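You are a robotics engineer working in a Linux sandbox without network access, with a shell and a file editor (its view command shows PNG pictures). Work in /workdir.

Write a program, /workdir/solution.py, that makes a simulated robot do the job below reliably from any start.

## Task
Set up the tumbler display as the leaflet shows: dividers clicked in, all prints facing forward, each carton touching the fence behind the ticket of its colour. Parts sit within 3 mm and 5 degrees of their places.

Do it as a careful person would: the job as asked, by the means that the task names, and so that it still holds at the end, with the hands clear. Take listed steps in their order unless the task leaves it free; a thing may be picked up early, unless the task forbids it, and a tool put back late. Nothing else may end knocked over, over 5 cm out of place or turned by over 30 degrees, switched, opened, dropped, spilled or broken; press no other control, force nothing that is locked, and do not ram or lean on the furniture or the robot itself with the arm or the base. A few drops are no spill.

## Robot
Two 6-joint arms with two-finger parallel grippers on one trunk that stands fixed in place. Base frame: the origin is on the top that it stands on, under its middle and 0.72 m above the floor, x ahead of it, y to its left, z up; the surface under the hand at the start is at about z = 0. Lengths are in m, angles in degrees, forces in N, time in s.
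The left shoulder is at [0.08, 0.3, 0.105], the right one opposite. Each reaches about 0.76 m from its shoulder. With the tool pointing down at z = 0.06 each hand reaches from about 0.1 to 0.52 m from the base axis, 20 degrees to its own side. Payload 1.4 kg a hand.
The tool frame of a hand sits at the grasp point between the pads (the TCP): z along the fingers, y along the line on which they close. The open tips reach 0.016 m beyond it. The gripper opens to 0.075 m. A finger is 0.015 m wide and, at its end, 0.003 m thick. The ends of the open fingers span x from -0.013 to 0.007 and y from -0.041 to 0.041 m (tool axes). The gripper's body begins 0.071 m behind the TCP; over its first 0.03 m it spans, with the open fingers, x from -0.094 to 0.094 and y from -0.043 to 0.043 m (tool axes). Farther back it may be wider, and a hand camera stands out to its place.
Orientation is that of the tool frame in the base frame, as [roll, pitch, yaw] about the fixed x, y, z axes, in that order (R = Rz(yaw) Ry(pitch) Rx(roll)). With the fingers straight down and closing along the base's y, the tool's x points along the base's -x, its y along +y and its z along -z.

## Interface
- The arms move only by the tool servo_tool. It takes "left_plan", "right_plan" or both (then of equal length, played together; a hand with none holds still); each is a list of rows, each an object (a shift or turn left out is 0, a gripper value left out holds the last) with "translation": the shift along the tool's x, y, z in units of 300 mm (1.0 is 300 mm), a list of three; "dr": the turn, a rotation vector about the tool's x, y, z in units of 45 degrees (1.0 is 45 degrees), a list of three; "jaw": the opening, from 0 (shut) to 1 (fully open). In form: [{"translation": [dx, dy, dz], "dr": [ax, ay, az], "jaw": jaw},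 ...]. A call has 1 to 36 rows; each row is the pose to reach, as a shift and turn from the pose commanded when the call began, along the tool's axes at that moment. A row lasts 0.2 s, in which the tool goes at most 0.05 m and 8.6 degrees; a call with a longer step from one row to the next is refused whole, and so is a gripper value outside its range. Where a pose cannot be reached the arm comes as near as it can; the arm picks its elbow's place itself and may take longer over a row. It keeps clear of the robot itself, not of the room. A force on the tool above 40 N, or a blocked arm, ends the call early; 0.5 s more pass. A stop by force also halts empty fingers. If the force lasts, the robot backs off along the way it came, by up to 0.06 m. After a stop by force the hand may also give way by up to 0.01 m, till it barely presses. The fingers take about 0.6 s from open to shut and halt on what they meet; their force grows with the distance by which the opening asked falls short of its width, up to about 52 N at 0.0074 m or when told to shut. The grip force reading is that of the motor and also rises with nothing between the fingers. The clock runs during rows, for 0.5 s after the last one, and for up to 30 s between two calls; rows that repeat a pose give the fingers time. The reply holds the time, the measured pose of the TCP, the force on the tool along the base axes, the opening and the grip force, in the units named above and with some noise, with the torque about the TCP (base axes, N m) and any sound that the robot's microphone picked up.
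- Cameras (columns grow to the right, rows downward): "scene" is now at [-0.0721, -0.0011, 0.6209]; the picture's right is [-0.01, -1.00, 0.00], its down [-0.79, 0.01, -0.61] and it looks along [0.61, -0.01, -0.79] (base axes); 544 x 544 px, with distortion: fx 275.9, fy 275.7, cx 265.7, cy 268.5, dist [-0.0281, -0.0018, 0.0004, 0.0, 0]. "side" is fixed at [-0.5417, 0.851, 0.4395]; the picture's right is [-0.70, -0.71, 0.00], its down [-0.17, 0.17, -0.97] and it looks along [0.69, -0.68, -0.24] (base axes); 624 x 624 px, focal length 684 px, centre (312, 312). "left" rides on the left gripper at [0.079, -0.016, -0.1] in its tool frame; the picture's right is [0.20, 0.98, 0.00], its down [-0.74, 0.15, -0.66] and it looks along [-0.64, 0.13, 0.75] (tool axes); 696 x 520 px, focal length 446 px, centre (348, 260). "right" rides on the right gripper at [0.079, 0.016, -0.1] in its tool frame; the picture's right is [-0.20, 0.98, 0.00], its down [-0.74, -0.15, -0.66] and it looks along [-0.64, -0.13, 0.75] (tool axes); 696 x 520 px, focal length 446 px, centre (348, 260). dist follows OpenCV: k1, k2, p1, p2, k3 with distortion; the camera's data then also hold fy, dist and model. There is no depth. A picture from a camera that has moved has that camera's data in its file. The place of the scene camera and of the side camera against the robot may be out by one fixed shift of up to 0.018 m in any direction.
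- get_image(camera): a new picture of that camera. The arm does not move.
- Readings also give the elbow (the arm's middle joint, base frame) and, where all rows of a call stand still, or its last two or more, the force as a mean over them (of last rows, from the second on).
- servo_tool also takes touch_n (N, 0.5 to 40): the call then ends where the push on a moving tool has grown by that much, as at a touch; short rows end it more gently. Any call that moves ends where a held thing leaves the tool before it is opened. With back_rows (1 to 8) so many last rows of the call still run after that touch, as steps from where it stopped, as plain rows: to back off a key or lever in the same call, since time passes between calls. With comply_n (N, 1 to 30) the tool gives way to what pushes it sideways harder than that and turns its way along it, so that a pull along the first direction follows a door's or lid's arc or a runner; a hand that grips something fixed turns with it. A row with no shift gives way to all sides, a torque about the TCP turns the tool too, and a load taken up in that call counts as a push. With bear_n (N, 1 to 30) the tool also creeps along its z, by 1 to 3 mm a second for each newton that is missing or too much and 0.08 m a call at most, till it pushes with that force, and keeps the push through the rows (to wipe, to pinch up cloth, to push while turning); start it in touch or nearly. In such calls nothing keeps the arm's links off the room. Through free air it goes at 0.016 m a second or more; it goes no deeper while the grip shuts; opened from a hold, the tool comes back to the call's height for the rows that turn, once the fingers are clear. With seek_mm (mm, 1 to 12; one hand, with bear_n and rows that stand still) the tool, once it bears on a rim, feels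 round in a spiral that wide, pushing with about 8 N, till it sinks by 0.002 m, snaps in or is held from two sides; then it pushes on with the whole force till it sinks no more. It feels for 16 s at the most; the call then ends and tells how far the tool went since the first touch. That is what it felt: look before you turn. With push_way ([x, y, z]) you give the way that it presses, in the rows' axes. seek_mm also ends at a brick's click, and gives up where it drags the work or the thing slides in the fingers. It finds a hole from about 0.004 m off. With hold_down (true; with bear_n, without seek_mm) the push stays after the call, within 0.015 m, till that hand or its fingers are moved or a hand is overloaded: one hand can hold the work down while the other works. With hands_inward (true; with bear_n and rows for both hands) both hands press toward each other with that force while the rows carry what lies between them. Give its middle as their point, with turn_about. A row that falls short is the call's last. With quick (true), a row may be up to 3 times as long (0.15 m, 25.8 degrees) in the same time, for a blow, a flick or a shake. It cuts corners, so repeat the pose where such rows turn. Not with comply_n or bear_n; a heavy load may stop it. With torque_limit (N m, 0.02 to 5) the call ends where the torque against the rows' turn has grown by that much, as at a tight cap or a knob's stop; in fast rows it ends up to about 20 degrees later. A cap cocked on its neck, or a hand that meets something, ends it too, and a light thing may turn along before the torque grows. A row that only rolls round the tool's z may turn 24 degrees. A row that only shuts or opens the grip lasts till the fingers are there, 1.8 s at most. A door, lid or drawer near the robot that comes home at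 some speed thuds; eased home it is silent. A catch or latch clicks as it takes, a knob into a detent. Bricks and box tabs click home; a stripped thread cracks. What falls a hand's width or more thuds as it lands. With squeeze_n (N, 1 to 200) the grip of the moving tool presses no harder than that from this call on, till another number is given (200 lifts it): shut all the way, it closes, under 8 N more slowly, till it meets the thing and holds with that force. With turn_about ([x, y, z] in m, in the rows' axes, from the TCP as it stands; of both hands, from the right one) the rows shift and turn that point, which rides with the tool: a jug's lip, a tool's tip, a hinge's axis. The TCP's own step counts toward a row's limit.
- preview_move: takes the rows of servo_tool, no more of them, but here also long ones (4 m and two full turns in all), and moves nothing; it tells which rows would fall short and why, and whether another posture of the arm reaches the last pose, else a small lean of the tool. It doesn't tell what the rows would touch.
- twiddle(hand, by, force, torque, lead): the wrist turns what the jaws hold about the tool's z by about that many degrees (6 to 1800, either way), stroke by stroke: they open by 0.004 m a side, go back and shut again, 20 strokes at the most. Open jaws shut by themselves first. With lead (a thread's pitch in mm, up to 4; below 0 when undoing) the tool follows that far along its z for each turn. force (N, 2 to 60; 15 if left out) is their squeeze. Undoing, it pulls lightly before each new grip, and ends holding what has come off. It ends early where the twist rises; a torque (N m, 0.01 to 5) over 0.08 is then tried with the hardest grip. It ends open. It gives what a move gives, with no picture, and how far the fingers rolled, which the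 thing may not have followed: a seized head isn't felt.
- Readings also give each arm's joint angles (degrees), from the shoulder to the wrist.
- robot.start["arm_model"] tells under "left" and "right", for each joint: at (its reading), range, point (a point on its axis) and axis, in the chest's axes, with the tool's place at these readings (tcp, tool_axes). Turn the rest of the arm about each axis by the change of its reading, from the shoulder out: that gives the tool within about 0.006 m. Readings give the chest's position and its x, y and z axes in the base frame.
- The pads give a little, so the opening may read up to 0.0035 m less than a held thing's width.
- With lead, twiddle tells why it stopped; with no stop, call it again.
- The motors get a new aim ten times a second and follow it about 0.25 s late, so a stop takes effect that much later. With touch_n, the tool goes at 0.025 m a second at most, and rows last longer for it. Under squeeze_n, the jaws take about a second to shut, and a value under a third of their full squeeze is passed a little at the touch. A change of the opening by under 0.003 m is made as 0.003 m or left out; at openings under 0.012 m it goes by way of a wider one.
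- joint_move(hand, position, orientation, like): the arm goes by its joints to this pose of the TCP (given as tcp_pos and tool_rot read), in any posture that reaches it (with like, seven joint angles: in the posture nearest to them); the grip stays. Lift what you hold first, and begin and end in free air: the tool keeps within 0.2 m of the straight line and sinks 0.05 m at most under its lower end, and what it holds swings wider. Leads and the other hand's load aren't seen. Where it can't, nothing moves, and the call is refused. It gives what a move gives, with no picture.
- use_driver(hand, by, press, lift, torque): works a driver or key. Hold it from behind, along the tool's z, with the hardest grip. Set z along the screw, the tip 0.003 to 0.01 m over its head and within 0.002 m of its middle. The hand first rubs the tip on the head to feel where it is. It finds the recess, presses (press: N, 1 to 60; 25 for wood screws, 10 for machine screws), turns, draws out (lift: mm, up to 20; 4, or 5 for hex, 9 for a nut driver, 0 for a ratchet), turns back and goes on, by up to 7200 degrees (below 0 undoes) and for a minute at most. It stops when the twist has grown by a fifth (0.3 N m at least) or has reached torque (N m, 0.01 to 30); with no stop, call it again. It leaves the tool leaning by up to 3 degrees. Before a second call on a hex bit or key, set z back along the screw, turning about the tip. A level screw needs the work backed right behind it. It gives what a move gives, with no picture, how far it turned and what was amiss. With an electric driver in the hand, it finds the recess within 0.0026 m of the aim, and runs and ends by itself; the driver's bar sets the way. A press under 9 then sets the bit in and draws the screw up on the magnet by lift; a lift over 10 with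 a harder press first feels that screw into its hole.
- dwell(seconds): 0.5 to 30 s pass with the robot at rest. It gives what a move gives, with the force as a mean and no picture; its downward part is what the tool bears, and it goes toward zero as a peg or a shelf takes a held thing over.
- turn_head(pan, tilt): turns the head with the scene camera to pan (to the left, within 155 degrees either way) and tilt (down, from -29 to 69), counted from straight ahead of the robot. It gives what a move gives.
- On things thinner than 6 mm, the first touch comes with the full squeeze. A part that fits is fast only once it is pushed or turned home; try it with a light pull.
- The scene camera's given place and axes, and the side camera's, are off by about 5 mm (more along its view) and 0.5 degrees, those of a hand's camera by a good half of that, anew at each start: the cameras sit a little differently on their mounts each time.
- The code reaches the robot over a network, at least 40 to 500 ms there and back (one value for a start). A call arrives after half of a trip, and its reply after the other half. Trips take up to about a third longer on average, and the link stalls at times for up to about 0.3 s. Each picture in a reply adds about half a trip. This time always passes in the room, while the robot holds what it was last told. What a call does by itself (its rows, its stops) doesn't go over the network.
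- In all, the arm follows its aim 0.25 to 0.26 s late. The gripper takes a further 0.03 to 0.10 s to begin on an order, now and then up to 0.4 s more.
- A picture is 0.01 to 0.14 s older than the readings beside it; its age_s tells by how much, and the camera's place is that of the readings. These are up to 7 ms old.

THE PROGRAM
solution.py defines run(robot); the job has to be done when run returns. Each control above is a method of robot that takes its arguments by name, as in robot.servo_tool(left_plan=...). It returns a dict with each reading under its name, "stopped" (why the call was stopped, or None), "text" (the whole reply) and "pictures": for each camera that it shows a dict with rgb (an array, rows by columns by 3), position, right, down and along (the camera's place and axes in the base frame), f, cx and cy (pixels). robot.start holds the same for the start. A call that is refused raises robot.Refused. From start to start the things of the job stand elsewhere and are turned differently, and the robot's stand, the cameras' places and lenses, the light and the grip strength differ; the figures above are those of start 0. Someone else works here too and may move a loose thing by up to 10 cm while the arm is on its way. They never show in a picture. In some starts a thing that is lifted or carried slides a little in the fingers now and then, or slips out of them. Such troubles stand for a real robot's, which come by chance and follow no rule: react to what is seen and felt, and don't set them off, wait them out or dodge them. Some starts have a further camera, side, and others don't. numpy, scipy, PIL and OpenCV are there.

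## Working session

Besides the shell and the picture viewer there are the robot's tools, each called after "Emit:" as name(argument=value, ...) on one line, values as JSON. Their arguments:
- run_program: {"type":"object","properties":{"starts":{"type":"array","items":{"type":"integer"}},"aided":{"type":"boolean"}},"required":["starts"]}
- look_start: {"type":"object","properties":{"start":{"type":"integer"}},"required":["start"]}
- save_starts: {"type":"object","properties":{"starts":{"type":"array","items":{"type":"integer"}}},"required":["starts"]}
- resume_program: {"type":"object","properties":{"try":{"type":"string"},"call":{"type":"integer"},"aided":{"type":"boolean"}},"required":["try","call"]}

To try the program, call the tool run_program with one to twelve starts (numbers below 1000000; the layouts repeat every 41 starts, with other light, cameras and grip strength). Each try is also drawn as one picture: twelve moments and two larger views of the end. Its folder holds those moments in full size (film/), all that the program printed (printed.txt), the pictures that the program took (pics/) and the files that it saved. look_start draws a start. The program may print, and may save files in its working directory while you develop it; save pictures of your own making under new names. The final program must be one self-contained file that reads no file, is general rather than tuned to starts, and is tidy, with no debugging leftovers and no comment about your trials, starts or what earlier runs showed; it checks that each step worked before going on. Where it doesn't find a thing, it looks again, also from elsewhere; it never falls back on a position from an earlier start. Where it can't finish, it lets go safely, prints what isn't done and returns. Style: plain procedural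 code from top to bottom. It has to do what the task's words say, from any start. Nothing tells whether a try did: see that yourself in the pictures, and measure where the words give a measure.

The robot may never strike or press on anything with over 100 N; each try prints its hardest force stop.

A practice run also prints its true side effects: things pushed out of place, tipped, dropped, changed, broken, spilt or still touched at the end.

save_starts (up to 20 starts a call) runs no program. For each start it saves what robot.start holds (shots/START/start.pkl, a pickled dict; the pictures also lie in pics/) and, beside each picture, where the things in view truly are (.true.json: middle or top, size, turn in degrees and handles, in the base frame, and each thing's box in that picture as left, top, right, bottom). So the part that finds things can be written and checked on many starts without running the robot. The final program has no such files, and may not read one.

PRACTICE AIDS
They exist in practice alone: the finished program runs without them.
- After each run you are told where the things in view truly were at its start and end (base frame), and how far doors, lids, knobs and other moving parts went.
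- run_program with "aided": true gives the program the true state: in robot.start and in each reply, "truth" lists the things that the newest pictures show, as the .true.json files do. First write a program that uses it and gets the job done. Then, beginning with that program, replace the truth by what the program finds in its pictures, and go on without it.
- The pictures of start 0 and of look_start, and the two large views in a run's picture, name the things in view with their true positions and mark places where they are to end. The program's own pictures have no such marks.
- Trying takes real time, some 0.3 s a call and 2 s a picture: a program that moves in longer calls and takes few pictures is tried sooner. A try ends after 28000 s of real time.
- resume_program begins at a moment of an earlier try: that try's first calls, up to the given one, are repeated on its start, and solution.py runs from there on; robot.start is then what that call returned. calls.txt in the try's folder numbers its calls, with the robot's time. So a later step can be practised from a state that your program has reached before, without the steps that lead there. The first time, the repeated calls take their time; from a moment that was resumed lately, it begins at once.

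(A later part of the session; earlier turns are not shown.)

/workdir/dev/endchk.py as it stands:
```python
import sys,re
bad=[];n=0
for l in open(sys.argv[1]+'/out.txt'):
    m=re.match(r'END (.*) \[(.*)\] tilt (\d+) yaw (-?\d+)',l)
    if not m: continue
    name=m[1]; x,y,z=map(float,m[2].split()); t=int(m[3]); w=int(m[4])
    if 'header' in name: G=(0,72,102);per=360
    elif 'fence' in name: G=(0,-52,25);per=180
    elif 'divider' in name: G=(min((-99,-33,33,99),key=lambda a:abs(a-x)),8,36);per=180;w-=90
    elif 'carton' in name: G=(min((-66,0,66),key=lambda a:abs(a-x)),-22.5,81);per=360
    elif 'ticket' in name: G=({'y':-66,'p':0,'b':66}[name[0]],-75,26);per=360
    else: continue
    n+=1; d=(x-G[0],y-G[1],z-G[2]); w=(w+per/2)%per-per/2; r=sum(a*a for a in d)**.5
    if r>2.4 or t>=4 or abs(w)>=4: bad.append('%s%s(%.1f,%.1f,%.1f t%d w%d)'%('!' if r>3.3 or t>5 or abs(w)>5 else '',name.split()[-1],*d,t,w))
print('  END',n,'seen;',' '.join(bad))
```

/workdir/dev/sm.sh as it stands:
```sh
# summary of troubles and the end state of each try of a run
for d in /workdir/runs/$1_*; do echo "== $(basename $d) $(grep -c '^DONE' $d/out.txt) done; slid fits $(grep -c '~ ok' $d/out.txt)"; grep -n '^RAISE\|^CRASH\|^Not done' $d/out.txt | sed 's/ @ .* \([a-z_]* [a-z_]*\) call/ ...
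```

Emit:
run_program(starts=[251,252,262,278,279,280], aided=true)

```text
start 251: the program ran to its end; ended at 1712 s after 977 calls; force stops 0; side effects: none; picture: runs/039_start251/film.png
truly, at the start (base frame, m): display deck middle [0.287, 0.101, 0.019], turned 41.0 degrees; front fence middle [0.438, 0.4, 0.023], turned -90.0 degrees; header board middle [0.484, 0.4, 0.1], turned -90.0 degrees; little tumbler carton middle [0.329, -0.183, 0.063], turned 85.0 degrees; yellow price ticket middle [0.27, -0.18, 0.024], turned -90.0 degrees; little tumbler carton middle [0.377, -0.285, 0.063], turned 32.0 degrees; pink price ticket middle [0.27, -0.242, 0.024], turned -90.0 degrees; little tumbler carton middle [0.447, -0.108, 0.063], turned 124.0 degrees; blue price ticket middle [0.27, -0.118, 0.024], turned -90.0 degrees; lane divider middle [0.31, 0.43, 0.034], turned -90.0 degrees; lane divider middle [0.31, 0.39, 0.034], turned -90.0 degrees; lane divider middle [0.31, 0.35, 0.034], turned -90.0 degrees; lane divider middle [0.31, 0.31, 0.034], turned -90.0 degrees; leaflet middle [0.675, -0.118, 0.133], turned -98.0 degrees
truly, at the end (base frame, m): display deck middle [0.408, 0.05, 0.019], turned -154.0 degrees; front fence middle [0.386, 0.098, 0.025], turned -154.0 degrees; header board middle [0.44, -0.015, 0.102], turned -155.0 degrees; little tumbler carton middle [0.459, 0.098, 0.081], turned -153.0 degrees; yellow price ticket middle [0.268, -0.179, 0.024], turned -90.0 degrees; little tumbler carton middle [0.116, -0.451, 0.028], turned 119.0 degrees; pink price ticket middle [0.272, -0.241, 0.024], turned -90.0 degrees; little tumbler carton middle [0.445, -0.11, 0.063], turned 126.0 degrees; blue price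 ticket middle [0.27, -0.118, 0.024], turned -90.0 degrees; lane divider middle [0.501, 0.085, 0.036], turned -154.0 degrees; lane divider middle [0.442, 0.057, 0.036], turned -155.0 degrees; lane divider middle [0.322, 0.0, 0.036], turned -154.0 degrees; lane divider middle [0.382, 0.028, 0.036], turned -154.0 degrees

start 252: the program ran to its end; ended at 1482 s after 759 calls; force stops 0; side effects: none; picture: runs/039_start252/film.png
truly, at the start (base frame, m): display deck middle [0.28, -0.102, 0.019], turned -59.0 degrees; front fence middle [0.288, 0.2, 0.023], turned -90.0 degrees; header board middle [0.334, 0.2, 0.1], turned -90.0 degrees; little tumbler carton middle [0.219, -0.387, 0.063], turned 109.0 degrees; yellow price ticket middle [0.12, -0.38, 0.024], turned -90.0 degrees; little tumbler carton middle [0.31, -0.411, 0.063], turned -177.0 degrees; pink price ticket middle [0.12, -0.442, 0.024], turned -90.0 degrees; little tumbler carton middle [0.178, -0.304, 0.063], turned 94.0 degrees; blue price ticket middle [0.12, -0.318, 0.024], turned -90.0 degrees; lane divider middle [0.16, 0.23, 0.034], turned -90.0 degrees; lane divider middle [0.16, 0.19, 0.034], turned -90.0 degrees; lane divider middle [0.16, 0.15, 0.034], turned -90.0 degrees; lane divider middle [0.16, 0.11, 0.034], turned -90.0 degrees; tumbler shipping case middle [0.55, 0.41, 0.068], turned -87.0 degrees
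truly, at the end (base frame, m): display deck middle [0.208, -0.102, 0.019], turned 96.0 degrees; front fence middle [0.261, -0.097, 0.025], turned -84.0 degrees; header board middle [0.135, -0.11, 0.102], turned 96.0 degrees; little tumbler carton middle [0.189, -0.622, 0.028], turned -156.0 degrees; yellow price ticket middle [0.12, -0.38, 0.024], turned -90.0 degrees; little tumbler carton middle [0.31, -0.411, 0.063], turned -177.0 degrees; pink price ticket middle [0.12, -0.442, 0.024], turned -90.0 degrees; little tumbler carton middle [0.178, -0.304, 0.063], turned 94.0 degrees; blue price ticket middle [0.12, -0.318, 0.024], turned -90.0 degrees; lane divider middle [0.19, -0.004, 0.036], turned -84.0 degrees; lane divider middle [0.197, -0.07, 0.036], turned 96.0 degrees; lane divider middle [0.204, -0.135, 0.036], turned 96.0 degrees; lane divider middle [0.211, -0.201, 0.036], turned 96.0 degrees

start 262: the program ran to its end; ended at 1719 s after 1125 calls; force stops 0; side effects: none; picture: runs/039_start262/film.png
truly, at the start (base frame, m): display deck middle [0.244, -0.114, 0.019], turned -22.0 degrees; front fence middle [0.288, 0.2, 0.023], turned -90.0 degrees; header board middle [0.334, 0.2, 0.1], turned -90.0 degrees; little tumbler carton middle [0.357, -0.396, 0.063], turned 70.0 degrees; yellow price ticket middle [0.12, -0.38, 0.024], turned -90.0 degrees; little tumbler carton middle [0.215, -0.503, 0.063], turned -14.0 degrees; pink price ticket middle [0.12, -0.442, 0.024], turned -90.0 degrees; little tumbler carton middle [0.248, -0.336, 0.063], turned 69.0 degrees; blue price ticket middle [0.12, -0.318, 0.024], turned -90.0 degrees; lane divider middle [0.16, 0.23, 0.034], turned -90.0 degrees; lane divider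 middle [0.16, 0.19, 0.034], turned -90.0 degrees; lane divider middle [0.16, 0.15, 0.034], turned -90.0 degrees; lane divider middle [0.16, 0.11, 0.034], turned -90.0 degrees; tumbler shipping case middle [0.55, 0.41, 0.068], turned -87.0 degrees; leaflet middle [0.538, -0.091, 0.133], turned -97.0 degrees
truly, at the end (base frame, m): display deck middle [0.254, -0.108, 0.019], turned -141.0 degrees; front fence middle [0.222, -0.067, 0.025], turned 39.0 degrees; header board middle [0.298, -0.162, 0.102], turned -141.0 degrees; little tumbler carton middle [0.293, -0.053, 0.081], turned -143.0 degrees; yellow price ticket middle [0.12, -0.38, 0.024], turned -90.0 degrees; little tumbler carton middle [0.24, -0.093, 0.081], turned -144.0 degrees; pink price ticket middle [0.12, -0.442, 0.024], turned -90.0 degrees; little tumbler carton middle [0.189, -0.132, 0.081], turned -142.0 degrees; blue price ticket middle [0.12, -0.318, 0.024], turned -90.0 degrees; lane divider middle [0.182, -0.176, 0.036], turned 39.0 degrees; lane divider middle [0.233, -0.135, 0.036], turned -141.0 degrees; lane divider middle [0.285, -0.093, 0.036], turned -140.0 degrees; lane divider middle [0.336, -0.051, 0.036], turned -141.0 degrees

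start 278: the program ran to its end; ended at 1941 s after 1359 calls; force stops 1, the hardest at 40 N; side effects: none; picture: runs/039_start278/film.png
truly, at the start (base frame, m): display deck middle [0.337, -0.226, 0.019], turned -163.0 degrees; front fence middle [0.438, 0.05, 0.023], turned -90.0 degrees; header board middle [0.484, 0.05, 0.1], turned -90.0 degrees; little tumbler carton middle [0.447, -0.535, 0.063], turned 88.0 degrees; yellow price ticket middle [0.27, -0.53, 0.024], turned -90.0 degrees; little tumbler carton middle [0.37, -0.554, 0.063], turned 179.0 degrees; pink price ticket middle [0.27, -0.592, 0.024], turned -90.0 degrees; little tumbler carton middle [0.347, -0.408, 0.063], turned 87.0 degrees; blue price ticket middle [0.27, -0.468, 0.024], turned -90.0 degrees; lane divider middle [0.31, 0.08, 0.034], turned -90.0 degrees; lane divider middle [0.31, 0.04, 0.034], turned -90.0 degrees; lane divider middle [0.31, 0.0, 0.034], turned -90.0 degrees; lane divider middle [0.31, -0.04, 0.034], turned -90.0 degrees; tumbler shipping case middle [0.7, 0.26, 0.068], turned -87.0 degrees
truly, at the end (base frame, m): display deck middle [0.375, -0.299, 0.019], turned -57.0 degrees; front fence middle [0.331, -0.328, 0.025], turned 123.0 degrees; header board middle [0.437, -0.259, 0.102], turned -57.0 degrees; little tumbler carton middle [0.319, -0.255, 0.081], turned -57.0 degrees; yellow price ticket middle [0.276, -0.284, 0.026], turned -57.0 degrees; little tumbler carton middle [0.355, -0.31, 0.081], turned -57.0 degrees; pink price ticket middle [0.312, -0.34, 0.026], turned -57.0 degrees; little tumbler carton middle [0.39, -0.365, 0.081], turned -57.0 degrees; blue price ticket middle [0.347, -0.395, 0.026], turned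 -57.0 degrees; lane divider middle [0.328, -0.212, 0.036], turned -57.0 degrees; lane divider middle [0.364, -0.267, 0.036], turned -57.0 degrees; lane divider middle [0.4, -0.322, 0.036], turned -57.0 degrees; lane divider middle [0.436, -0.378, 0.036], turned -57.0 degrees

start 279: the program ran to its end; ended at 2238 s after 1548 calls; force stops 0; side effects: none; picture: runs/039_start279/film.png
truly, at the start (base frame, m): display deck middle [0.343, -0.003, 0.019], turned -64.0 degrees; front fence middle [0.438, 0.3, 0.023], turned -90.0 degrees; header board middle [0.484, 0.3, 0.1], turned -90.0 degrees; little tumbler carton middle [0.462, -0.318, 0.063], turned 71.0 degrees; yellow price ticket middle [0.27, -0.28, 0.024], turned -90.0 degrees; little tumbler carton middle [0.35, -0.429, 0.063], turned -25.0 degrees; pink price ticket middle [0.27, -0.342, 0.024], turned -90.0 degrees; little tumbler carton middle [0.411, -0.202, 0.063], turned 101.0 degrees; blue price ticket middle [0.27, -0.218, 0.024], turned -90.0 degrees; lane divider middle [0.31, 0.33, 0.034], turned -90.0 degrees; lane divider middle [0.31, 0.29, 0.034], turned -90.0 degrees; lane divider middle [0.31, 0.25, 0.034], turned -90.0 degrees; lane divider middle [0.31, 0.21, 0.034], turned -90.0 degrees; leaflet middle [0.66, -0.105, 0.133], turned -78.0 degrees; tumbler shipping case middle [0.7, 0.51, 0.068], turned -87.0 degrees
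truly, at the end (base frame, m): display deck middle [0.336, -0.012, 0.019], turned -122.0 degrees; front fence middle [0.291, 0.016, 0.025], turned 57.0 degrees; header board middle [0.395, -0.049, 0.102], turned -122.0 degrees; little tumbler carton middle [0.353, 0.056, 0.081], turned -122.0 degrees; yellow price ticket middle [0.307, 0.084, 0.026], turned -122.0 degrees; little tumbler carton middle [0.316, 0.0, 0.081], turned -123.0 degrees; pink price ticket middle [0.272, 0.029, 0.026], turned -122.0 degrees; little tumbler carton middle [0.281, -0.055, 0.081], turned -123.0 degrees; blue price ticket middle [0.236, -0.027, 0.026], turned -122.0 degrees; lane divider middle [0.289, -0.1, 0.036], turned -122.0 degrees; lane divider middle [0.325, -0.044, 0.036], turned -122.0 degrees; lane divider middle [0.36, 0.012, 0.036], turned -122.0 degrees; lane divider middle [0.396, 0.067, 0.036], turned -122.0 degrees

start 280: the program ran to its end; ended at 2508 s after 1951 calls; force stops 1, the hardest at 40 N; side effects: none; picture: runs/039_start280/film.png
truly, at the start (base frame, m): display deck middle [0.284, -0.245, 0.019], turned 26.0 degrees; front fence middle [0.338, 0.05, 0.023], turned -90.0 degrees; header board middle [0.384, 0.05, 0.1], turned -90.0 degrees; little tumbler carton middle [0.395, -0.479, 0.063], turned 84.0 degrees; yellow price ticket middle [0.17, -0.53, 0.024], turned -90.0 degrees; little tumbler carton middle [0.315, -0.547, 0.063], turned -84.0 degrees; pink price ticket middle [0.17, -0.592, 0.024], turned -90.0 degrees; little tumbler carton middle [0.297, -0.449, 0.063], turned -120.0 degrees; blue price ticket middle [0.17, -0.468, 0.024], turned -90.0 degrees; lane divider middle [0.21, 0.08, 0.034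], turned -90.0 degrees; lane divider middle [0.21, 0.04, 0.034], turned -90.0 degrees; lane divider middle [0.21, 0.0, 0.034], turned -90.0 degrees; lane divider middle [0.21, -0.04, 0.034], turned -90.0 degrees; tumbler shipping case middle [0.6, 0.26, 0.068], turned -87.0 degrees; leaflet middle [0.584, -0.414, 0.133], turned -95.0 degrees
truly, at the end (base frame, m): display deck middle [0.339, -0.234, 0.019], turned -14.0 degrees; front fence middle [0.326, -0.284, 0.025], turned 166.0 degrees; header board middle [0.356, -0.166, 0.102], turned -14.0 degrees; little tumbler carton middle [0.269, -0.239, 0.081], turned -14.0 degrees; yellow price ticket middle [0.257, -0.291, 0.026], turned -14.0 degrees; little tumbler carton middle [0.335, -0.256, 0.081], turned -14.0 degrees; pink price ticket middle [0.32, -0.307, 0.026], turned -14.0 degrees; little tumbler carton middle [0.395, -0.272, 0.081], turned -14.0 degrees; blue price ticket middle [0.385, -0.323, 0.026], turned -14.0 degrees; lane divider middle [0.245, -0.202, 0.036], turned -15.0 degrees; lane divider middle [0.437, -0.25, 0.036], turned 166.0 degrees; lane divider middle [0.373, -0.234, 0.036], turned 165.0 degrees; lane divider middle [0.309, -0.218, 0.036], turned 166.0 degrees
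```

```bash
cd /workdir; bash dev/sm.sh 039 200 14
```

```text
== 039_start251 7 done; slid fits 7
246:RAISE 1 the header is not where it was @ close_on lose 243
811:RAISE 2 a pose is out of reach @ settle glide 779
829:RAISE 3 the pink carton is not where it was @ set_down lose 795
900:RAISE 4 the pink carton is not where it was @ close_on lose 824
1003:RAISE 5 the pink carton is not where it was @ close_on lose 862
1062:RAISE 6 the pink carton is not where it was @ close_on lose 887
1110:RAISE 7 the pink carton is not where it was @ close_on lose 909
1170:RAISE 8 the pink carton is not where it was @ close_on lose 933
1207:RAISE 9 the pink carton is not where it was @ close_on lose 951
1209:RAISE 10 the pink carton is not where it was @ set_up persist 951
1210:Not done: the carton at 0 mm, the carton at 66 mm, the ticket at -66 mm, the ticket at 0 mm, the ticket at 66 mm (the pink carton is not where it was).
  END 12 seen; fence(-1.3,-0.8,0.0 t5 w0) !ticket(292.2,219.5,-2.0 t9 w64) !carton(416.1,344.8,-53.0 t90 w-87) !ticket(249.8,276.9,-2.0 t9 w64) !carton(-29.1,182.5,-18.0 t0 w-80) !ticket(131.7,165.5,-2.0 t0 w64)
== 039_start252 6 done; slid fits 2
602:RAISE 1 the yellow carton faces the wrong way @ shelve find_lane 533
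621:RAISE 2 the yellow carton is not where it was @ set_down lose 548
776:RAISE 3 the yellow carton is nowhere to be seen @ check_table survey 591
930:RAISE 4 the yellow carton is nowhere to be seen @ check_table survey 632
984:RAISE 5 the yellow carton is not where it was @ close_on lose 649
1041:RAISE 6 the yellow carton is not where it was @ close_on lose 669
1196:RAISE 7 the yellow carton is nowhere to be seen @ check_table survey 711
1262:RAISE 8 the yellow carton is not where it was @ close_on lose 731
1264:RAISE 9 the yellow carton is not where it was @ set_up persist 731
1265:Not done: the carton at -66 mm, the carton at 0 mm, the carton at 66 mm, the ticket at -66 mm, the ticket at 0 mm, the ticket at 66 mm (the yellow carton is not where it was).
  END 12 seen; fence(-0.6,-1.2,0.0 t5 w0) !carton(-449.2,95.8,-53.0 t90 w108) !ticket(-201.3,191.6,-2.0 t0 w174) !carton(-252.0,-46.6,-18.0 t0 w87) !ticket(-328.9,198.1,-2.0 t0 w174) !carton(-131.8,73.5,-18.0 t0 w-2) !ticket(-271.6,185.1,-2.0 t0 w174)
== 039_start262 9 done; slid fits 5
918:RAISE 1 the blue carton does not sit right @ shelve release 806
1178:RAISE 2 the ticket 1 is not where it was @ close_on lose 960
1206:RAISE 3 the ticket 1 is not where it was @ close_on lose 975
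1226:RAISE 4 the ticket 1 is not where it was @ close_on lose 986
1248:RAISE 5 the ticket 1 is not where it was @ close_on lose 999
1310:RAISE 6 the ticket 1 is not where it was @ close_on lose 1053
1335:RAISE 7 a pose is out of reach @ close_on glide 1069
1352:RAISE 8 the header is not where it was @ close_on lose 1082
1398:RAISE 9 the ticket 1 is not where it was @ close_on lose 1119
1400:RAISE 10 the ticket 1 is not where it was @ set_up persist 1119
1401:Not done: the ticket at -66 mm, the ticket at 0 mm, the ticket at 66 mm (the ticket 1 is not where it was).
  END 12 seen; !carton(1.1,4.3,0.0 t0 w-2) !ticket(341.3,202.1,-2.0 t0 w51) carton(1.4,2.0,0.0 t0 w-3) !ticket(314.3,250.2,-2.0 t0 w51) !ticket(170.3,153.9,-2.0 t0 w51)
== 039_start278 12 done; slid fits 4
59:RAISE 1 the deck is not where it was @ close_on lose 24
475:RAISE 2 the fence is not where it was @ close_on lose 403
569:RAISE 3 the fence is not where it was @ close_on lose 504
  END 12 seen; carton(-2.5,-0.9,0.0 t0 w0)
== 039_start279 12 done; slid fits 1
923:RAISE 1 the ticket 2 does not find its slot @ insert_ticket find_slot 821
1019:RAISE 2 the ticket 2 does not find its slot @ insert_ticket find_slot 905
1115:RAISE 3 the ticket 2 does not find its slot @ insert_ticket find_slot 988
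1392:RAISE 4 the ticket 2 does not find its slot @ insert_ticket find_slot 1237
  END 12 seen; board(0.1,-2.4,0.0 t2 w0)
== 039_start280 12 done; slid fits 1
  END 12 seen; carton(-2.5,-0.8,0.0 t0 w0)
```

```bash
cd /workdir; sed -n 760,835p runs/039_start251/out.txt | cut -c1-220
```

```text
  offset [-1.3 6.8 58.7 | 0.0 9.3 -0.3] sd [0.7 0.9 1.8 | 0.5 0.5 0.3] [array([ 0.5, -2. , -0.3])]
  TRUE pink carton in deck [11.3 -13.3 143.0] believed [8.8 -15.8 138.4] tilt 9 yaw -1 [0.076, 0.209]
    settle [-1.4 -0.9 0.4] [0.00 0.00 0.00 0.00 0.00 0.00]
    settle [-0.4 0.7 0.0] [0.13 0.21 -0.20 0.14 -0.09 -0.14]
    v277 right deck ok 0.58/345 z=0.5 [-0.1 -0.1 -0.2 | -0.1 0.0 0.0]
    v278 left  deck MISS 0.00/0 z=0.0 [0.0 0.0 -0.0 | -0.0 -0.0 -0.0]
    v278 left  pink carton ok 0.96/46 z=1.2 [2.2 -0.1 0.1 | -0.1 -1.2 -0.0]
    v279 right pink carton ok 0.97/80 z=0.9 [-1.6 -1.3 -0.4 | -0.1 0.1 0.1]
  offset [0.3 4.1 39.9 | -0.1 -0.5 0.3] sd [0.9 0.9 1.8 | 0.5 0.6 0.3] [array([-1. , -0.3,  1.5])]
  TRUE pink carton in deck [3.7 -15.2 126.0] believed [-0.3 -18.3 120.4] tilt 1 yaw -1 [0.063, 0.189]
  MOVED ('little tumbler carton', -2) [-64.2 -22.1 1.0] -> [-66.9 -20.8 1.0] v 279
    v280 right deck ok 0.55/335 z=0.4 [-0.1 -0.1 -0.2 | -0.1 0.0 0.0]
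    v281 left  deck MISS 0.00/0 z=0.0 [-0.0 -0.0 0.0 | -0.0 -0.0 -0.0]
    v281 left  pink carton~ ok 0.96/44 z=2.4 [25.8 0.1 6.4 | 0.0 -15.6 0.0]
    v282 right pink carton ok 0.94/66 z=0.9 [-1.0 0.4 -0.8 | 0.1 -0.0 0.1]
  offset [4.9 6.2 33.8 | -1.0 -10.9 1.9] sd [1.2 0.9 1.6 | 0.5 0.8 0.3] [array([ 2.8, -0.7,  6.9])]
  TRUE pink carton in deck [-5.7 -13.9 121.0] believed [-7.0 -15.5 113.2] tilt 11 yaw 1 [0.054, 0.188]
    settle [18.4 10.2 23.3] [0.13 0.21 -0.20 0.14 -0.09 -0.14]
    settle [18.5 10.0 21.7] [-0.45 0.80 0.48 0.45 0.80 -0.57]
    settle [19.1 10.5 22.0] [-0.77 0.80 0.80 0.70 0.80 -0.03]
    settle [18.6 9.6 21.8] [-0.79 0.80 0.58 0.80 0.80 -0.37]
    settle [19.1 10.0 20.6] [-0.71 0.80 0.73 0.80 0.80 -0.14]
  feel [0 0 -1] from [-21.1 6.8 27.7] to [-2.8 8.0 32.6] held 3
    trail 32.6/0.0 32.7/0.5 32.6/1.0
  feel [0 -1 0] from [-2.8 8.0 32.6] to [-0.1 -8.1 33.6] free 8
    trail 7.2,33.6/0.0 6.8,33.4/0.0 6.1,33.4/0.5 6.2,33.5/0.5 5.7,33.3/1.0 -3.0,34.4/1.5 -5.8,34.2/1.1 -8.1,33.6/0.7
  pushed [0.7 -7.1 32.5 | -0.1 1.3 -0.3]
  TRUE pink carton in deck [-5.7 -13.9 121.0] believed [2.1 -29.5 113.0] tilt 11 yaw 1 [0.054, 0.188]
    v283 right deck ok 0.59/334 z=0.4 [-0.1 -0.0 -0.2 | -0.1 0.0 0.0]
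    v284 left  deck MISS 0.00/0 z=0.0 [0.0 -0.0 -0.0 | -0.0 0.0 0.0]
    v284 left  pink carton~ ok 0.96/43 z=2.8 [28.4 0.6 8.2 | 0.3 -17.6 0.0]
    v285 right pink carton ok 0.93/99 z=1.3 [2.1 2.3 4.2 | 0.5 -0.5 -0.1]
  offset [30.7 -5.7 45.0 | 0.7 -16.7 -0.2] sd [1.0 0.6 1.1 | 0.4 0.7 0.3] [array([1.8, 0. , 1.5])]
  TRUE pink carton in deck [14.6 -27.1 124.0] believed [12.8 -28.9 122.9] tilt 16 yaw -1 [0.056, 0.192]
    settle [4.5 11.2 25.7] [-0.80 0.80 0.74 0.80 0.80 -0.15]
    settle [5.0 10.0 25.1] [-0.52 0.80 0.67 0.80 0.80 -0.80]
    settle [6.2 10.3 25.0] [-0.19 0.80 0.80 0.70 0.80 -0.80]
    settle [6.3 9.3 24.5] [0.00 0.80 0.80 0.55 0.80 -0.80]
    settle [7.3 9.0 23.7] [0.17 0.80 0.76 0.80 0.80 -0.80]
  feel [0 0 -1] from [-11.6 2.7 30.9] to [-7.5 3.3 31.9] held 3
    trail 32.3/0.0 32.3/0.5 31.9/1.0
  feel [0 -1 0] from [-7.5 3.3 31.9] to [-6.7 -9.7 32.7] free 7
    trail 2.0,32.3/0.0 1.2,32.2/0.0 0.8,32.4/0.0 -5.4,32.7/0.5 -5.3,32.8/0.1 -7.4,32.6/0.6 -9.7,32.7/0.6
  pushed [-5.9 -11.0 31.8 | 0.6 1.0 0.9]
  TRUE pink carton in deck [14.6 -27.1 124.0] believed [-4.8 -34.2 112.3] tilt 16 yaw -1 [0.056, 0.192]
    v286 right deck ok 0.55/285 z=0.9 [-0.1 0.2 -0.2 | -0.0 0.0 -0.0]
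    v287 left  deck MISS 0.00/0 z=0.0 [0.0 0.0 0.0 | 0.0 0.0 0.0]
    v287 left  pink carton~ ok 0.74/41 z=4.3 [46.7 -0.3 11.8 | -0.1 -27.8 0.4]
    v288 right pink carton ok 0.84/118 z=1.8 [-0.2 0.3 7.7 | -0.5 -1.0 0.1]
  offset [38.1 -11.9 49.7 | 0.2 -27.7 1.1] sd [1.3 0.6 0.7 | 0.3 0.5 0.4] [array([0.7, 0.7, 1.5])]
  TRUE pink carton in deck [10.2 -33.9 124.0] believed [9.1 -34.8 123.0] tilt 27 yaw 1 [0.055, 0.192]
RAISE 2 a pose is out of reach @ do_step set_in shelve push_up settle glide call 779
Trouble: a pose is out of reach
    travel right 0 gap [86 115 126 123 52] [51.9] [-25 -30 72 48 0 0] [0]
    travel left 1 gap [2 71 120 105 52] [0.4] [25 -30 72 48 0 0] [0]
    v289 scene deck ok 0.75/522 z=0.1 [0.0 -0.0 0.0 | 0.0 -0.0 0.0]
    v289 scene leaflet stand ok 0.88/393 z=0.1 [0.0 -0.0 0.0 | 0.0 0.0 0.0]
    v289 scene blue carton ok 0.90/195 z=0.2 [-0.0 0.0 -0.0 | -0.0 0.0 -0.0]
    v290 scene deck ok 0.75/522 z=0.1 [0.0 -0.0 0.0 | 0.0 -0.0 0.0]
    v290 scene leaflet stand ok 0.88/393 z=0.1 [0.0 -0.0 0.0 | 0.0 0.0 0.0]
    v290 scene blue carton ok 0.90/195 z=0.2 [-0.0 0.0 -0.0 | -0.0 0.0 -0.0]
PUT BACK pink carton
    travel left 3 gap [83 98 122 34 -27] [-27.0] [-68 85 34 -70 62 -37] [33]
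    v291 left  pink carton~ ok 0.98/54 z=0.6 [2.1 -0.0 2.2 | -0.2 -0.1 -0.2]
    v292 scene pink carton ok 0.91/115 z=1.4 [5.8 -0.1 -9.9 | 0.1 -0.9 -0.3]
  stopped: stopped in row 26 (left hand): the arm was blocked (forearm on something outside); the commanded pose is now the measured one []
  set [4.5 -12.3 74.0 | -7.9 2.4 0.2] [-1.2 -0.4  0.4]
    v293 scene pink carton MISS 0.02/163 z=0.4 [1.1 -0.9 0.0 | -0.0 0.0 0.2]
    v294 left  pink carton MISS 0.03/37 z=0.4 [1.3 -0.0 1.1 | -0.1 0.0 0.3]
RAISE 3 the pink carton is not where it was @ persist do_step put_back lay_down set_down lose call 795
Trouble: the pink carton is not where it was
    travel left 1 gap [-12 105 126 125 69] [-13.2] [25 -30 72 48 0 0] [17]
    v295 scene deck ok 0.75/522 z=0.1 [0.0 -0.0 0.0 | 0.0 -0.0 0.0]
    v295 scene leaflet stand ok 0.88/393 z=0.1 [0.0 -0.0 0.0 | 0.0 0.0 0.0]
    v295 scene pink carton MISS 0.01/169 z=0.0 [0.0 -0.1 0.0 | 0.0 0.0 -0.0]
    v295 scene blue carton ok 0.90/195 z=0.1 [-0.0 -0.0 -0.0 | -0.0 0.0 -0.0]
```

```bash
cd /workdir; sed -n 555,625p runs/039_start252/out.txt | cut -c1-220; cat dev/dbg.py
```

```text
  TRUE fence in deck [-0.6 -53.2 25.0] believed [-0.5 -52.4 22.7] tilt 5 yaw 180 [0.007, 0.043]
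DONE fence [0.5 0.3 -2.3 | -0.4 -0.1 0.1]
    v182 scene deck ok 0.58/480 z=0.3 [-0.1 0.1 -0.0 | 0.0 -0.0 -0.0]
    v182 scene leaflet stand ok 0.80/318 z=0.4 [0.1 0.1 -0.0 | -0.0 -0.0 -0.0]
    v182 scene yellow carton ok 0.91/160 z=0.2 [0.0 -0.0 -0.0 | 0.0 -0.0 -0.0]
    v182 scene pink carton ok 0.81/186 z=0.1 [-0.0 0.0 -0.0 | -0.0 0.0 0.0]
    v182 scene blue carton ok 0.79/213 z=0.2 [-0.0 0.0 0.0 | -0.0 0.0 -0.0]
  deck ease [0.68 0.68 0.30 0.30 0.30 0.30] 0.8747759273563797
    travel left 0 gap [55 94 121 123 52] [51.9] [25 -30 72 48 0 0] [0]
    watch right ('yellow carton',) 17 [1.69 1.77 1.81]
    travel right 0 gap [51 55 52 50 48] [47.6] [-40 -15 105 79 -4 -108] [0]
    v183 right yellow carton ok 0.96/178 z=0.7 [-1.7 -0.9 0.3 | -0.6 0.4 0.0]
    watch right ('yellow carton',) 16 [1.75 2.00 2.09]
    travel right 1 gap [47 46 52 58 51] [45.1] [-30 -30 111 79 -14 46] [0]
    v184 right yellow carton ok 0.87/181 z=0.9 [-1.2 -0.3 0.2 | -0.3 0.2 -0.4]
    watch right ('yellow carton',) 21 [1.71 1.74 1.74]
    travel right 0 gap [50 49 51 57 58] [48.5] [14 -28 109 79 25 86] [0]
    v185 right yellow carton ok 0.88/150 z=1.0 [2.2 1.2 0.9 | -0.0 -0.5 -0.3]
TURN yellow carton right [355.4 -292.2 0.0 | 0.0 0.0 -79.0]
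    travel right 2 gap [57 55 56 57 24] [24.1] [-26 -25 114 80 11 44] [0]
    v186 right yellow carton ok 0.92/116 z=1.0 [0.3 1.4 -0.4 | 0.4 0.2 0.3]
    v187 right yellow carton ok 0.94/116 z=0.6 [-0.1 0.6 0.5 | 0.1 -0.0 -0.0]
  gripped 0.0554 [0.3 0.9 0.5 | -0.0 0.1 -0.2]
    v188 right yellow carton ok 0.95/81 z=1.0 [0.0 0.5 -0.2 | -0.5 0.1 0.3]
    travel right 1 gap [23 43 61 57 32] [20.5] [1 0 100 64 -2 -9] [0]
    v189 right yellow carton ok 0.94/88 z=3.9 [-0.1 -4.0 -3.5 | -1.4 0.0 -0.2]
    v190 scene yellow carton ok 0.84/165 z=1.0 [4.8 -0.4 2.0 | 0.1 -0.1 -0.4]
  set [-0.4 0.7 0.7 | 0.2 -0.0 -0.2] [ 0.2 -1.1  4.3]
    v191 right yellow carton ok 0.96/116 z=0.9 [0.0 -2.5 0.7 | 0.0 0.3 -0.4]
    v192 scene yellow carton ok 0.82/215 z=1.4 [-1.9 -0.8 -0.0 | 0.0 0.0 0.0]
PLAN yellow carton -66 0.5764196991686109 right [0.0 0.0 104.0 | 0.0 150.0 0.0]
    travel right 1 gap [25 52 55 47 17] [17.1] [16 5 92 86 30 97] [0]
    v193 right yellow carton ok 0.92/112 z=0.8 [0.4 -1.7 0.1 | -0.4 -0.1 0.3]
    travel right 3 gap [27 25 22 20 17] [17.1] [16 5 92 86 30 97] [0]
    v194 right yellow carton ok 0.92/116 z=0.5 [0.2 -0.3 0.2 | -0.0 -0.1 0.1]
    v195 right yellow carton ok 0.93/122 z=0.9 [1.4 0.2 0.1 | 0.0 -0.1 -0.2]
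  gripped 0.0551 [-0.5 -0.9 0.6 | -0.0 -0.1 -0.0]
    v196 right yellow carton ok 0.69/76 z=3.1 [5.1 0.4 -6.6 | 0.1 -1.4 -0.4]
    travel right 1 gap [19 46 54 53 26] [18.9] [42 -11 95 85 -16 -53] [0]
    watch left ('yellow carton', 'deck') 200 [4.91 5.52 5.54]
    travel left 0 gap [51 103 116 87 45] [45.3] [-30 -36 145 24 65 -29] [0]
    v197 left  deck ok 0.73/392 z=0.6 [0.2 2.4 -2.2 | 0.2 -0.1 0.1]
    v198 right deck MISS 0.59/63 z=1.0 [1.3 2.9 3.0 | 0.1 -0.1 -0.0]
    v198 right yellow carton~ ok 0.93/81 z=2.4 [-1.2 0.2 -21.4 | 0.1 0.3 -0.4]
    v199 left  yellow carton ok 0.88/199 z=1.9 [-6.3 -3.8 -3.0 | -0.6 0.4 0.2]
  offset [1.2 5.3 56.6 | -0.2 9.7 -0.3] sd [0.9 0.4 0.7 | 0.2 0.3 0.3] [array([ 0.5, -0.4, -0.6])]
  TRUE yellow carton in deck [-51.0 -16.8 137.0] believed [-54.3 -17.0 136.2] tilt 10 yaw -90 [0.07, 0.203]
RAISE 1 the yellow carton faces the wrong way @ set_up persist do_step set_in shelve find_lane call 533
Trouble: the yellow carton faces the wrong way
    travel left 0 gap [45 94 116 103 52] [45.0] [25 -30 72 48 0 0] [0]
    travel right 0 gap [7 48 52 55 52] [7.4] [-25 -30 72 48 0 0] [0]
    v200 scene deck ok 0.58/481 z=0.2 [-0.1 0.0 -0.0 | 0.0 0.0 -0.0]
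    v200 scene leaflet stand ok 0.85/485 z=0.3 [-0.0 0.1 -0.0 | 0.0 -0.0 -0.0]
    v200 scene pink carton ok 0.88/223 z=0.3 [-0.1 -0.0 -0.0 | -0.0 0.0 0.1]
    v200 scene blue carton ok 0.80/214 z=0.2 [-0.0 0.0 -0.0 | 0.0 0.0 0.0]
    v201 scene deck ok 0.55/480 z=0.1 [-0.0 -0.0 -0.0 | 0.0 0.0 -0.0]
    v201 scene leaflet stand ok 0.85/485 z=0.3 [-0.0 0.1 -0.0 | 0.0 -0.0 -0.0]
    v201 scene pink carton ok 0.88/222 z=0.3 [-0.1 0.0 -0.0 | -0.0 0.0 0.1]
    v201 scene blue carton ok 0.81/214 z=0.2 [-0.0 0.0 -0.0 | 0.0 -0.0 -0.0]
PUT BACK yellow carton
    travel right 0 gap [51 53 50 48 32] [32.0] [-72 -9 106 55 -3 -5] [0]
    v202 right yellow carton~ MISS 0.49/74 z=1.6 [0.5 -27.7 1.4 | -11.2 0.0 0.3]
    v203 scene yellow carton MISS 0.00/0 z=0.0 [-0.0 0.0 0.0 | -0.0 0.0 0.0]
  set [0.5 2.1 -1.5 | 0.6 0.1 0.1] [-0.2  1.8 -1.1]
    v204 right yellow carton MISS 0.55/67 z=3.5 [-10.4 -14.8 -19.7 | -0.4 -0.7 0.7]
    v205 scene yellow carton MISS 0.00/0 z=0.0 [0.0 0.0 0.0 | 0.0 0.0 0.0]
RAISE 2 the yellow carton is not where it was @ persist do_step put_back lay_down set_down lose call 548
Trouble: the yellow carton is not where it was
    travel right 0 gap [42 49 51 54 52] [42.1] [-25 -30 72 48 0 0] [0]
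    v206 scene deck ok 0.57/480 z=0.1 [-0.0 0.0 -0.0 | 0.0 -0.0 -0.0]
    v206 scene leaflet stand ok 0.85/485 z=0.3 [-0.0 0.1 -0.0 | 0.0 -0.0 -0.0]
import os,pickle,time
class DEV:
    n=0; last=None; im=None; log=[]; out='.'; quiet=False; truth=None
    def draw(im,view,model,T,boxes,col,scale=1):
        k,uv,n=in_sight(view,model,T,boxes)
        for u in uv: cv2.circle(im,tuple((((u+.5)*scale-.5)*16).astype(int)),12,col,-1,cv2.LINE_AA,4)
    def image(view,scale=1):
        im=np.clip(view['rgb'][...,::-1],0,255).astype('u1').copy()
        return cv2.resize(im,None,fx=scale,fy=scale,interpolation=cv2.INTER_CUBIC)
    def located(view,name,m,T0,T1,boxes,share,seen,z,found):
        if view['rgb'] is not DEV.last: DEV.last=view['rgb']; DEV.n+=1; DEV.im=DEV.image(view); DEV.row=0
        if not found: DEV.draw(DEV.im,view,m,T0,boxes,(255,0,255))
        DEV.draw(DEV.im,view,m,T1,boxes,(0,255,0) if found else (0,0,255)); DEV.row+=1
        cv2.putText(DEV.im,f'{DEV.n} {name} {share:.2f} {seen} z{norm(z):.1f}',(4,len(DEV.im)-16*DEV.row+10),0,.5,(0,255,255),1,cv2.LINE_AA)
        cv2.imwrite(f'{DEV.out}/v{DEV.n:03d}.jpg',DEV.im)
        v=twist(inv(T0)@T1)
        if not DEV.quiet: print(f'    v{DEV.n} {view["camera"][:5]} {name} {"ok" if found else "MISS"} {share:.2f}/{seen} z={norm(z):.1f}',f(v))
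def f(v):
    v=np.asarray(v)
    if v.shape==(4,4): v=twist(v)
    return '['+' '.join('%.1f'%x for x in v[:3]/MM)+(' | '+' '.join('%.1f'%x for x in v[3:]/DEG) if len(v)>3 else '')+']'
def g(v,k=1): return '['+' '.join('%.*f'%(k,x) for x in np.ravel(v))+']'
def _sent(hand,part,opening,options,reply):
    DEV.log.append(('move',hand,np.vstack([ARMS[hand]['aim'],part]),ARMS[hand]['q'],opening,options,{k:v for k,v in reply.items() if k!='truth'}))
    if reply.get('truth'): DEV.truth=reply['truth']
DEV.sent=_sent
DEV.say=lambda *a:print(*a,flush=True)
def _true(x):
    return place(*x['centre'][:2],x['yaw']*DEG+(np.pi/2 if 'divider' in x['name'] else 0),x['centre'][2])
def _check(name):
    tr=WORLD['robot'].truth if hasattr(WORLD['robot'],'truth') else None
    if not tr: return
    D=[x for x in tr if 'deck' in x['name']]; k=THINGS[name]['kind']; c=pose_of(name)@shift(z=SIZE[k][2]/2e3)
    X=[x for x in tr if k in x['name']]
    if not D or not X: return
    x=min(X,key=lambda x:norm(x['centre']-c[:3,3])); D=place(*D[0]['centre'][:2],D[0]['yaw']*DEG)
    print('  TRUE',name,'in deck',f((inv(D)@_true(x))[:3,3]),'believed',f((inv(pose_of('deck'))@c)[:3,3]),'tilt',x['tilt'],'yaw',round(np.degrees(yaw_of(inv(D)@_true(x)))),x['foot_top_z'])
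DEV.check=_check
def _end():
    tr=WORLD['robot'].get_image(camera='scene').get('truth') or []
    D=[place(*x['centre'][:2],x['yaw']*DEG) for x in tr if 'deck' in x['name']]
    for x in tr if D else []: print('END',x['name'],f((inv(D[0])@_true(x))[:3,3]),'tilt',x['tilt'],'yaw',round(np.degrees(yaw_of(inv(D[0])@_true(x)))))
DEV.end=_end
DEV.trail=[]; DEV.placed={}
def _felt(way,start,held):
    k=int(np.abs(way).argmax()); t=np.array(DEV.trail); DEV.trail=[]
    print('  feel',g(way,0),'from',f(start),'to',f(t[-1,:3]*MM),'held' if held else 'free',len(t))
    print('    trail',' '.join('%.1f%s/%.1f'%(r[k],'' if k==2 else ',%.1f'%r[2],r[3]) for r in t))
DEV.felt=_felt
def _moved(tr):
    D=[place(*x['centre'][:2],x['yaw']*DEG) for x in tr if 'deck' in x['name']]
    for x in tr if D else []:
        p=(inv(D[0])@_true(x))[:3,3]/MM; z=[v for k,v in (('carton',81),('ticket',26),('fence',25),('divider',36)) if k in x['name']]
        if z and abs(p[0])<110 and abs(p[1])<86 and abs(p[2]-z[0])<2:
            key=(x['name'],round(p[0]/33)); v=np.r_[p[:2],x['tilt']]; old=DEV.placed.get(key)
            if old is None or (np.abs(v-old)>(2.4,2.2,2.5)).any():
                if old is not None: print('  MOVED',key,g(old),'->',g(v),'v',DEV.n)
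                DEV.placed[key]=v
class Spy:
    def __init__(s,r): s.r=r; s.truth=r.start.get('truth'); s.start=r.start; s.Refused=r.Refused
    def __getattr__(s,k):
        def call(**kw):
            r=getattr(s.r,k)(**kw)
            DEV.pics+=k=='get_image'
            if k=='get_image' and r.get('truth'): s.truth=r['truth']; _moved(s.truth)
            return r
        return call
def setup_truth(robot):
    begin(robot if isinstance(robot,Spy) else Spy(robot))
    add_truth(robot.start['truth'])
def add_truth(tr):
    O={}
    for x in tr: O.setdefault(x['name'],[]).append(place(*x['centre'][:2],x['yaw']*DEG))
    def add(n,k,on,T,s):
        if n not in THINGS: set_thing(n,on,T,s,kind=k,shape=SHAPES[k])
    F=(4,4,.1,.02,.02,1)
    if 'display deck' in O: add('deck','deck',None,O['display deck'][0],F)
    if 'header board' in O:
        H=O['header board'][0]; add('header rack','header rack',None,H,F); add('header','header','header rack',shift(z=.005),IN_SLOT); add('fence','fence','header rack',shift(0,-.046,.005),IN_SLOT)
        add('divider rack','divider rack',None,H@place(.03,-.174,np.pi/2),F)
        for i in range(4): add(f'divider {i+1}','divider','divider rack',shift(0,.04*i-.06,.006),IN_SLOT)
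        add('ticket rack','ticket rack',None,H@shift(.58,-.214),F)
        for c,x in (('blue',-.062),('yellow',0),('pink',.062)): add(f'ticket {round(x/.062)+2}','ticket','ticket rack',shift(x,0,.005),IN_SLOT); THINGS[f'ticket {round(x/.062)+2}']['colour']=c
    for i,T in enumerate(O.get('little tumbler carton',[])): add(list(LANES)[i]+' carton','carton',None,T,F); THINGS[list(LANES)[i]+' carton'].update(colour=list(LANES)[i],votes=np.array([1.,0,0,0]))
    if 'leaflet' in O and 'leaflet' not in THINGS: set_thing('leaflet',None,O['leaflet'][0]@shift(0,-.094)@LEAFLET_LEAN,(4,4,4,1,1,1),kind='leaflet',shape=SHAPES['leaflet'])
def run(robot):
    import traceback,sys
    old=sys.stdout; sys.stdout=open('out.txt','w',buffering=1)
    try: run2(Spy(robot)); DEV.end()
    except Exception: traceback.print_exc(file=sys.stdout); print('CRASH'); old.write(traceback.format_exc()[-200:])
    finally: pickle.dump(DEV.log,open('log.pkl','wb')); sys.stdout=old
DEV.pics=0; DEV.ring=[]; DEV.troubles=0
def snapshot():
    import copy
    return copy.deepcopy(({n:{k:v for k,v in t.items() if k!='shape'} for n,t in THINGS.items()},{h:dict(a,heard='') for h,a in ARMS.items()},WORLD['errors'],DEV.pics,DEV.n))
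def restore(s):
    import copy
    T,A,WORLD['errors'],DEV.pics,DEV.n=copy.deepcopy(s); THINGS.clear(); THINGS.update(T); ARMS.update(A)
    for n,t in THINGS.items(): t['shape']=SHAPES.get(t['kind'] or n) if 'fingers' not in n else finger_shape(n.split()[0],.075)
_take_view=take_view
def take_view(eye):
    DEV.ring=DEV.ring[-11:]+[(eye,snapshot())]
    return _take_view(eye)
def _trouble(self,*a):
    Exception.__init__(self,*a)
    if 'OFFLINE' in globals(): return
    import traceback
    DEV.troubles+=1; print('RAISE',DEV.troubles,*a,'@',' '.join(x.name for x in traceback.extract_stack()[-7:-1]),'call',len(DEV.log)+DEV.pics)
    if DEV.troubles<12: pickle.dump(DEV.ring+[('now',snapshot())],open(f'trouble{DEV.troubles}.pkl','wb'))
Trouble.__init__=_trouble

def doubt_between(name, on, T):
    A = outward(inv(T)) @ (errors_of(name) - errors_of(on))
    return A @ WORLD['errors'] @ A.T
```

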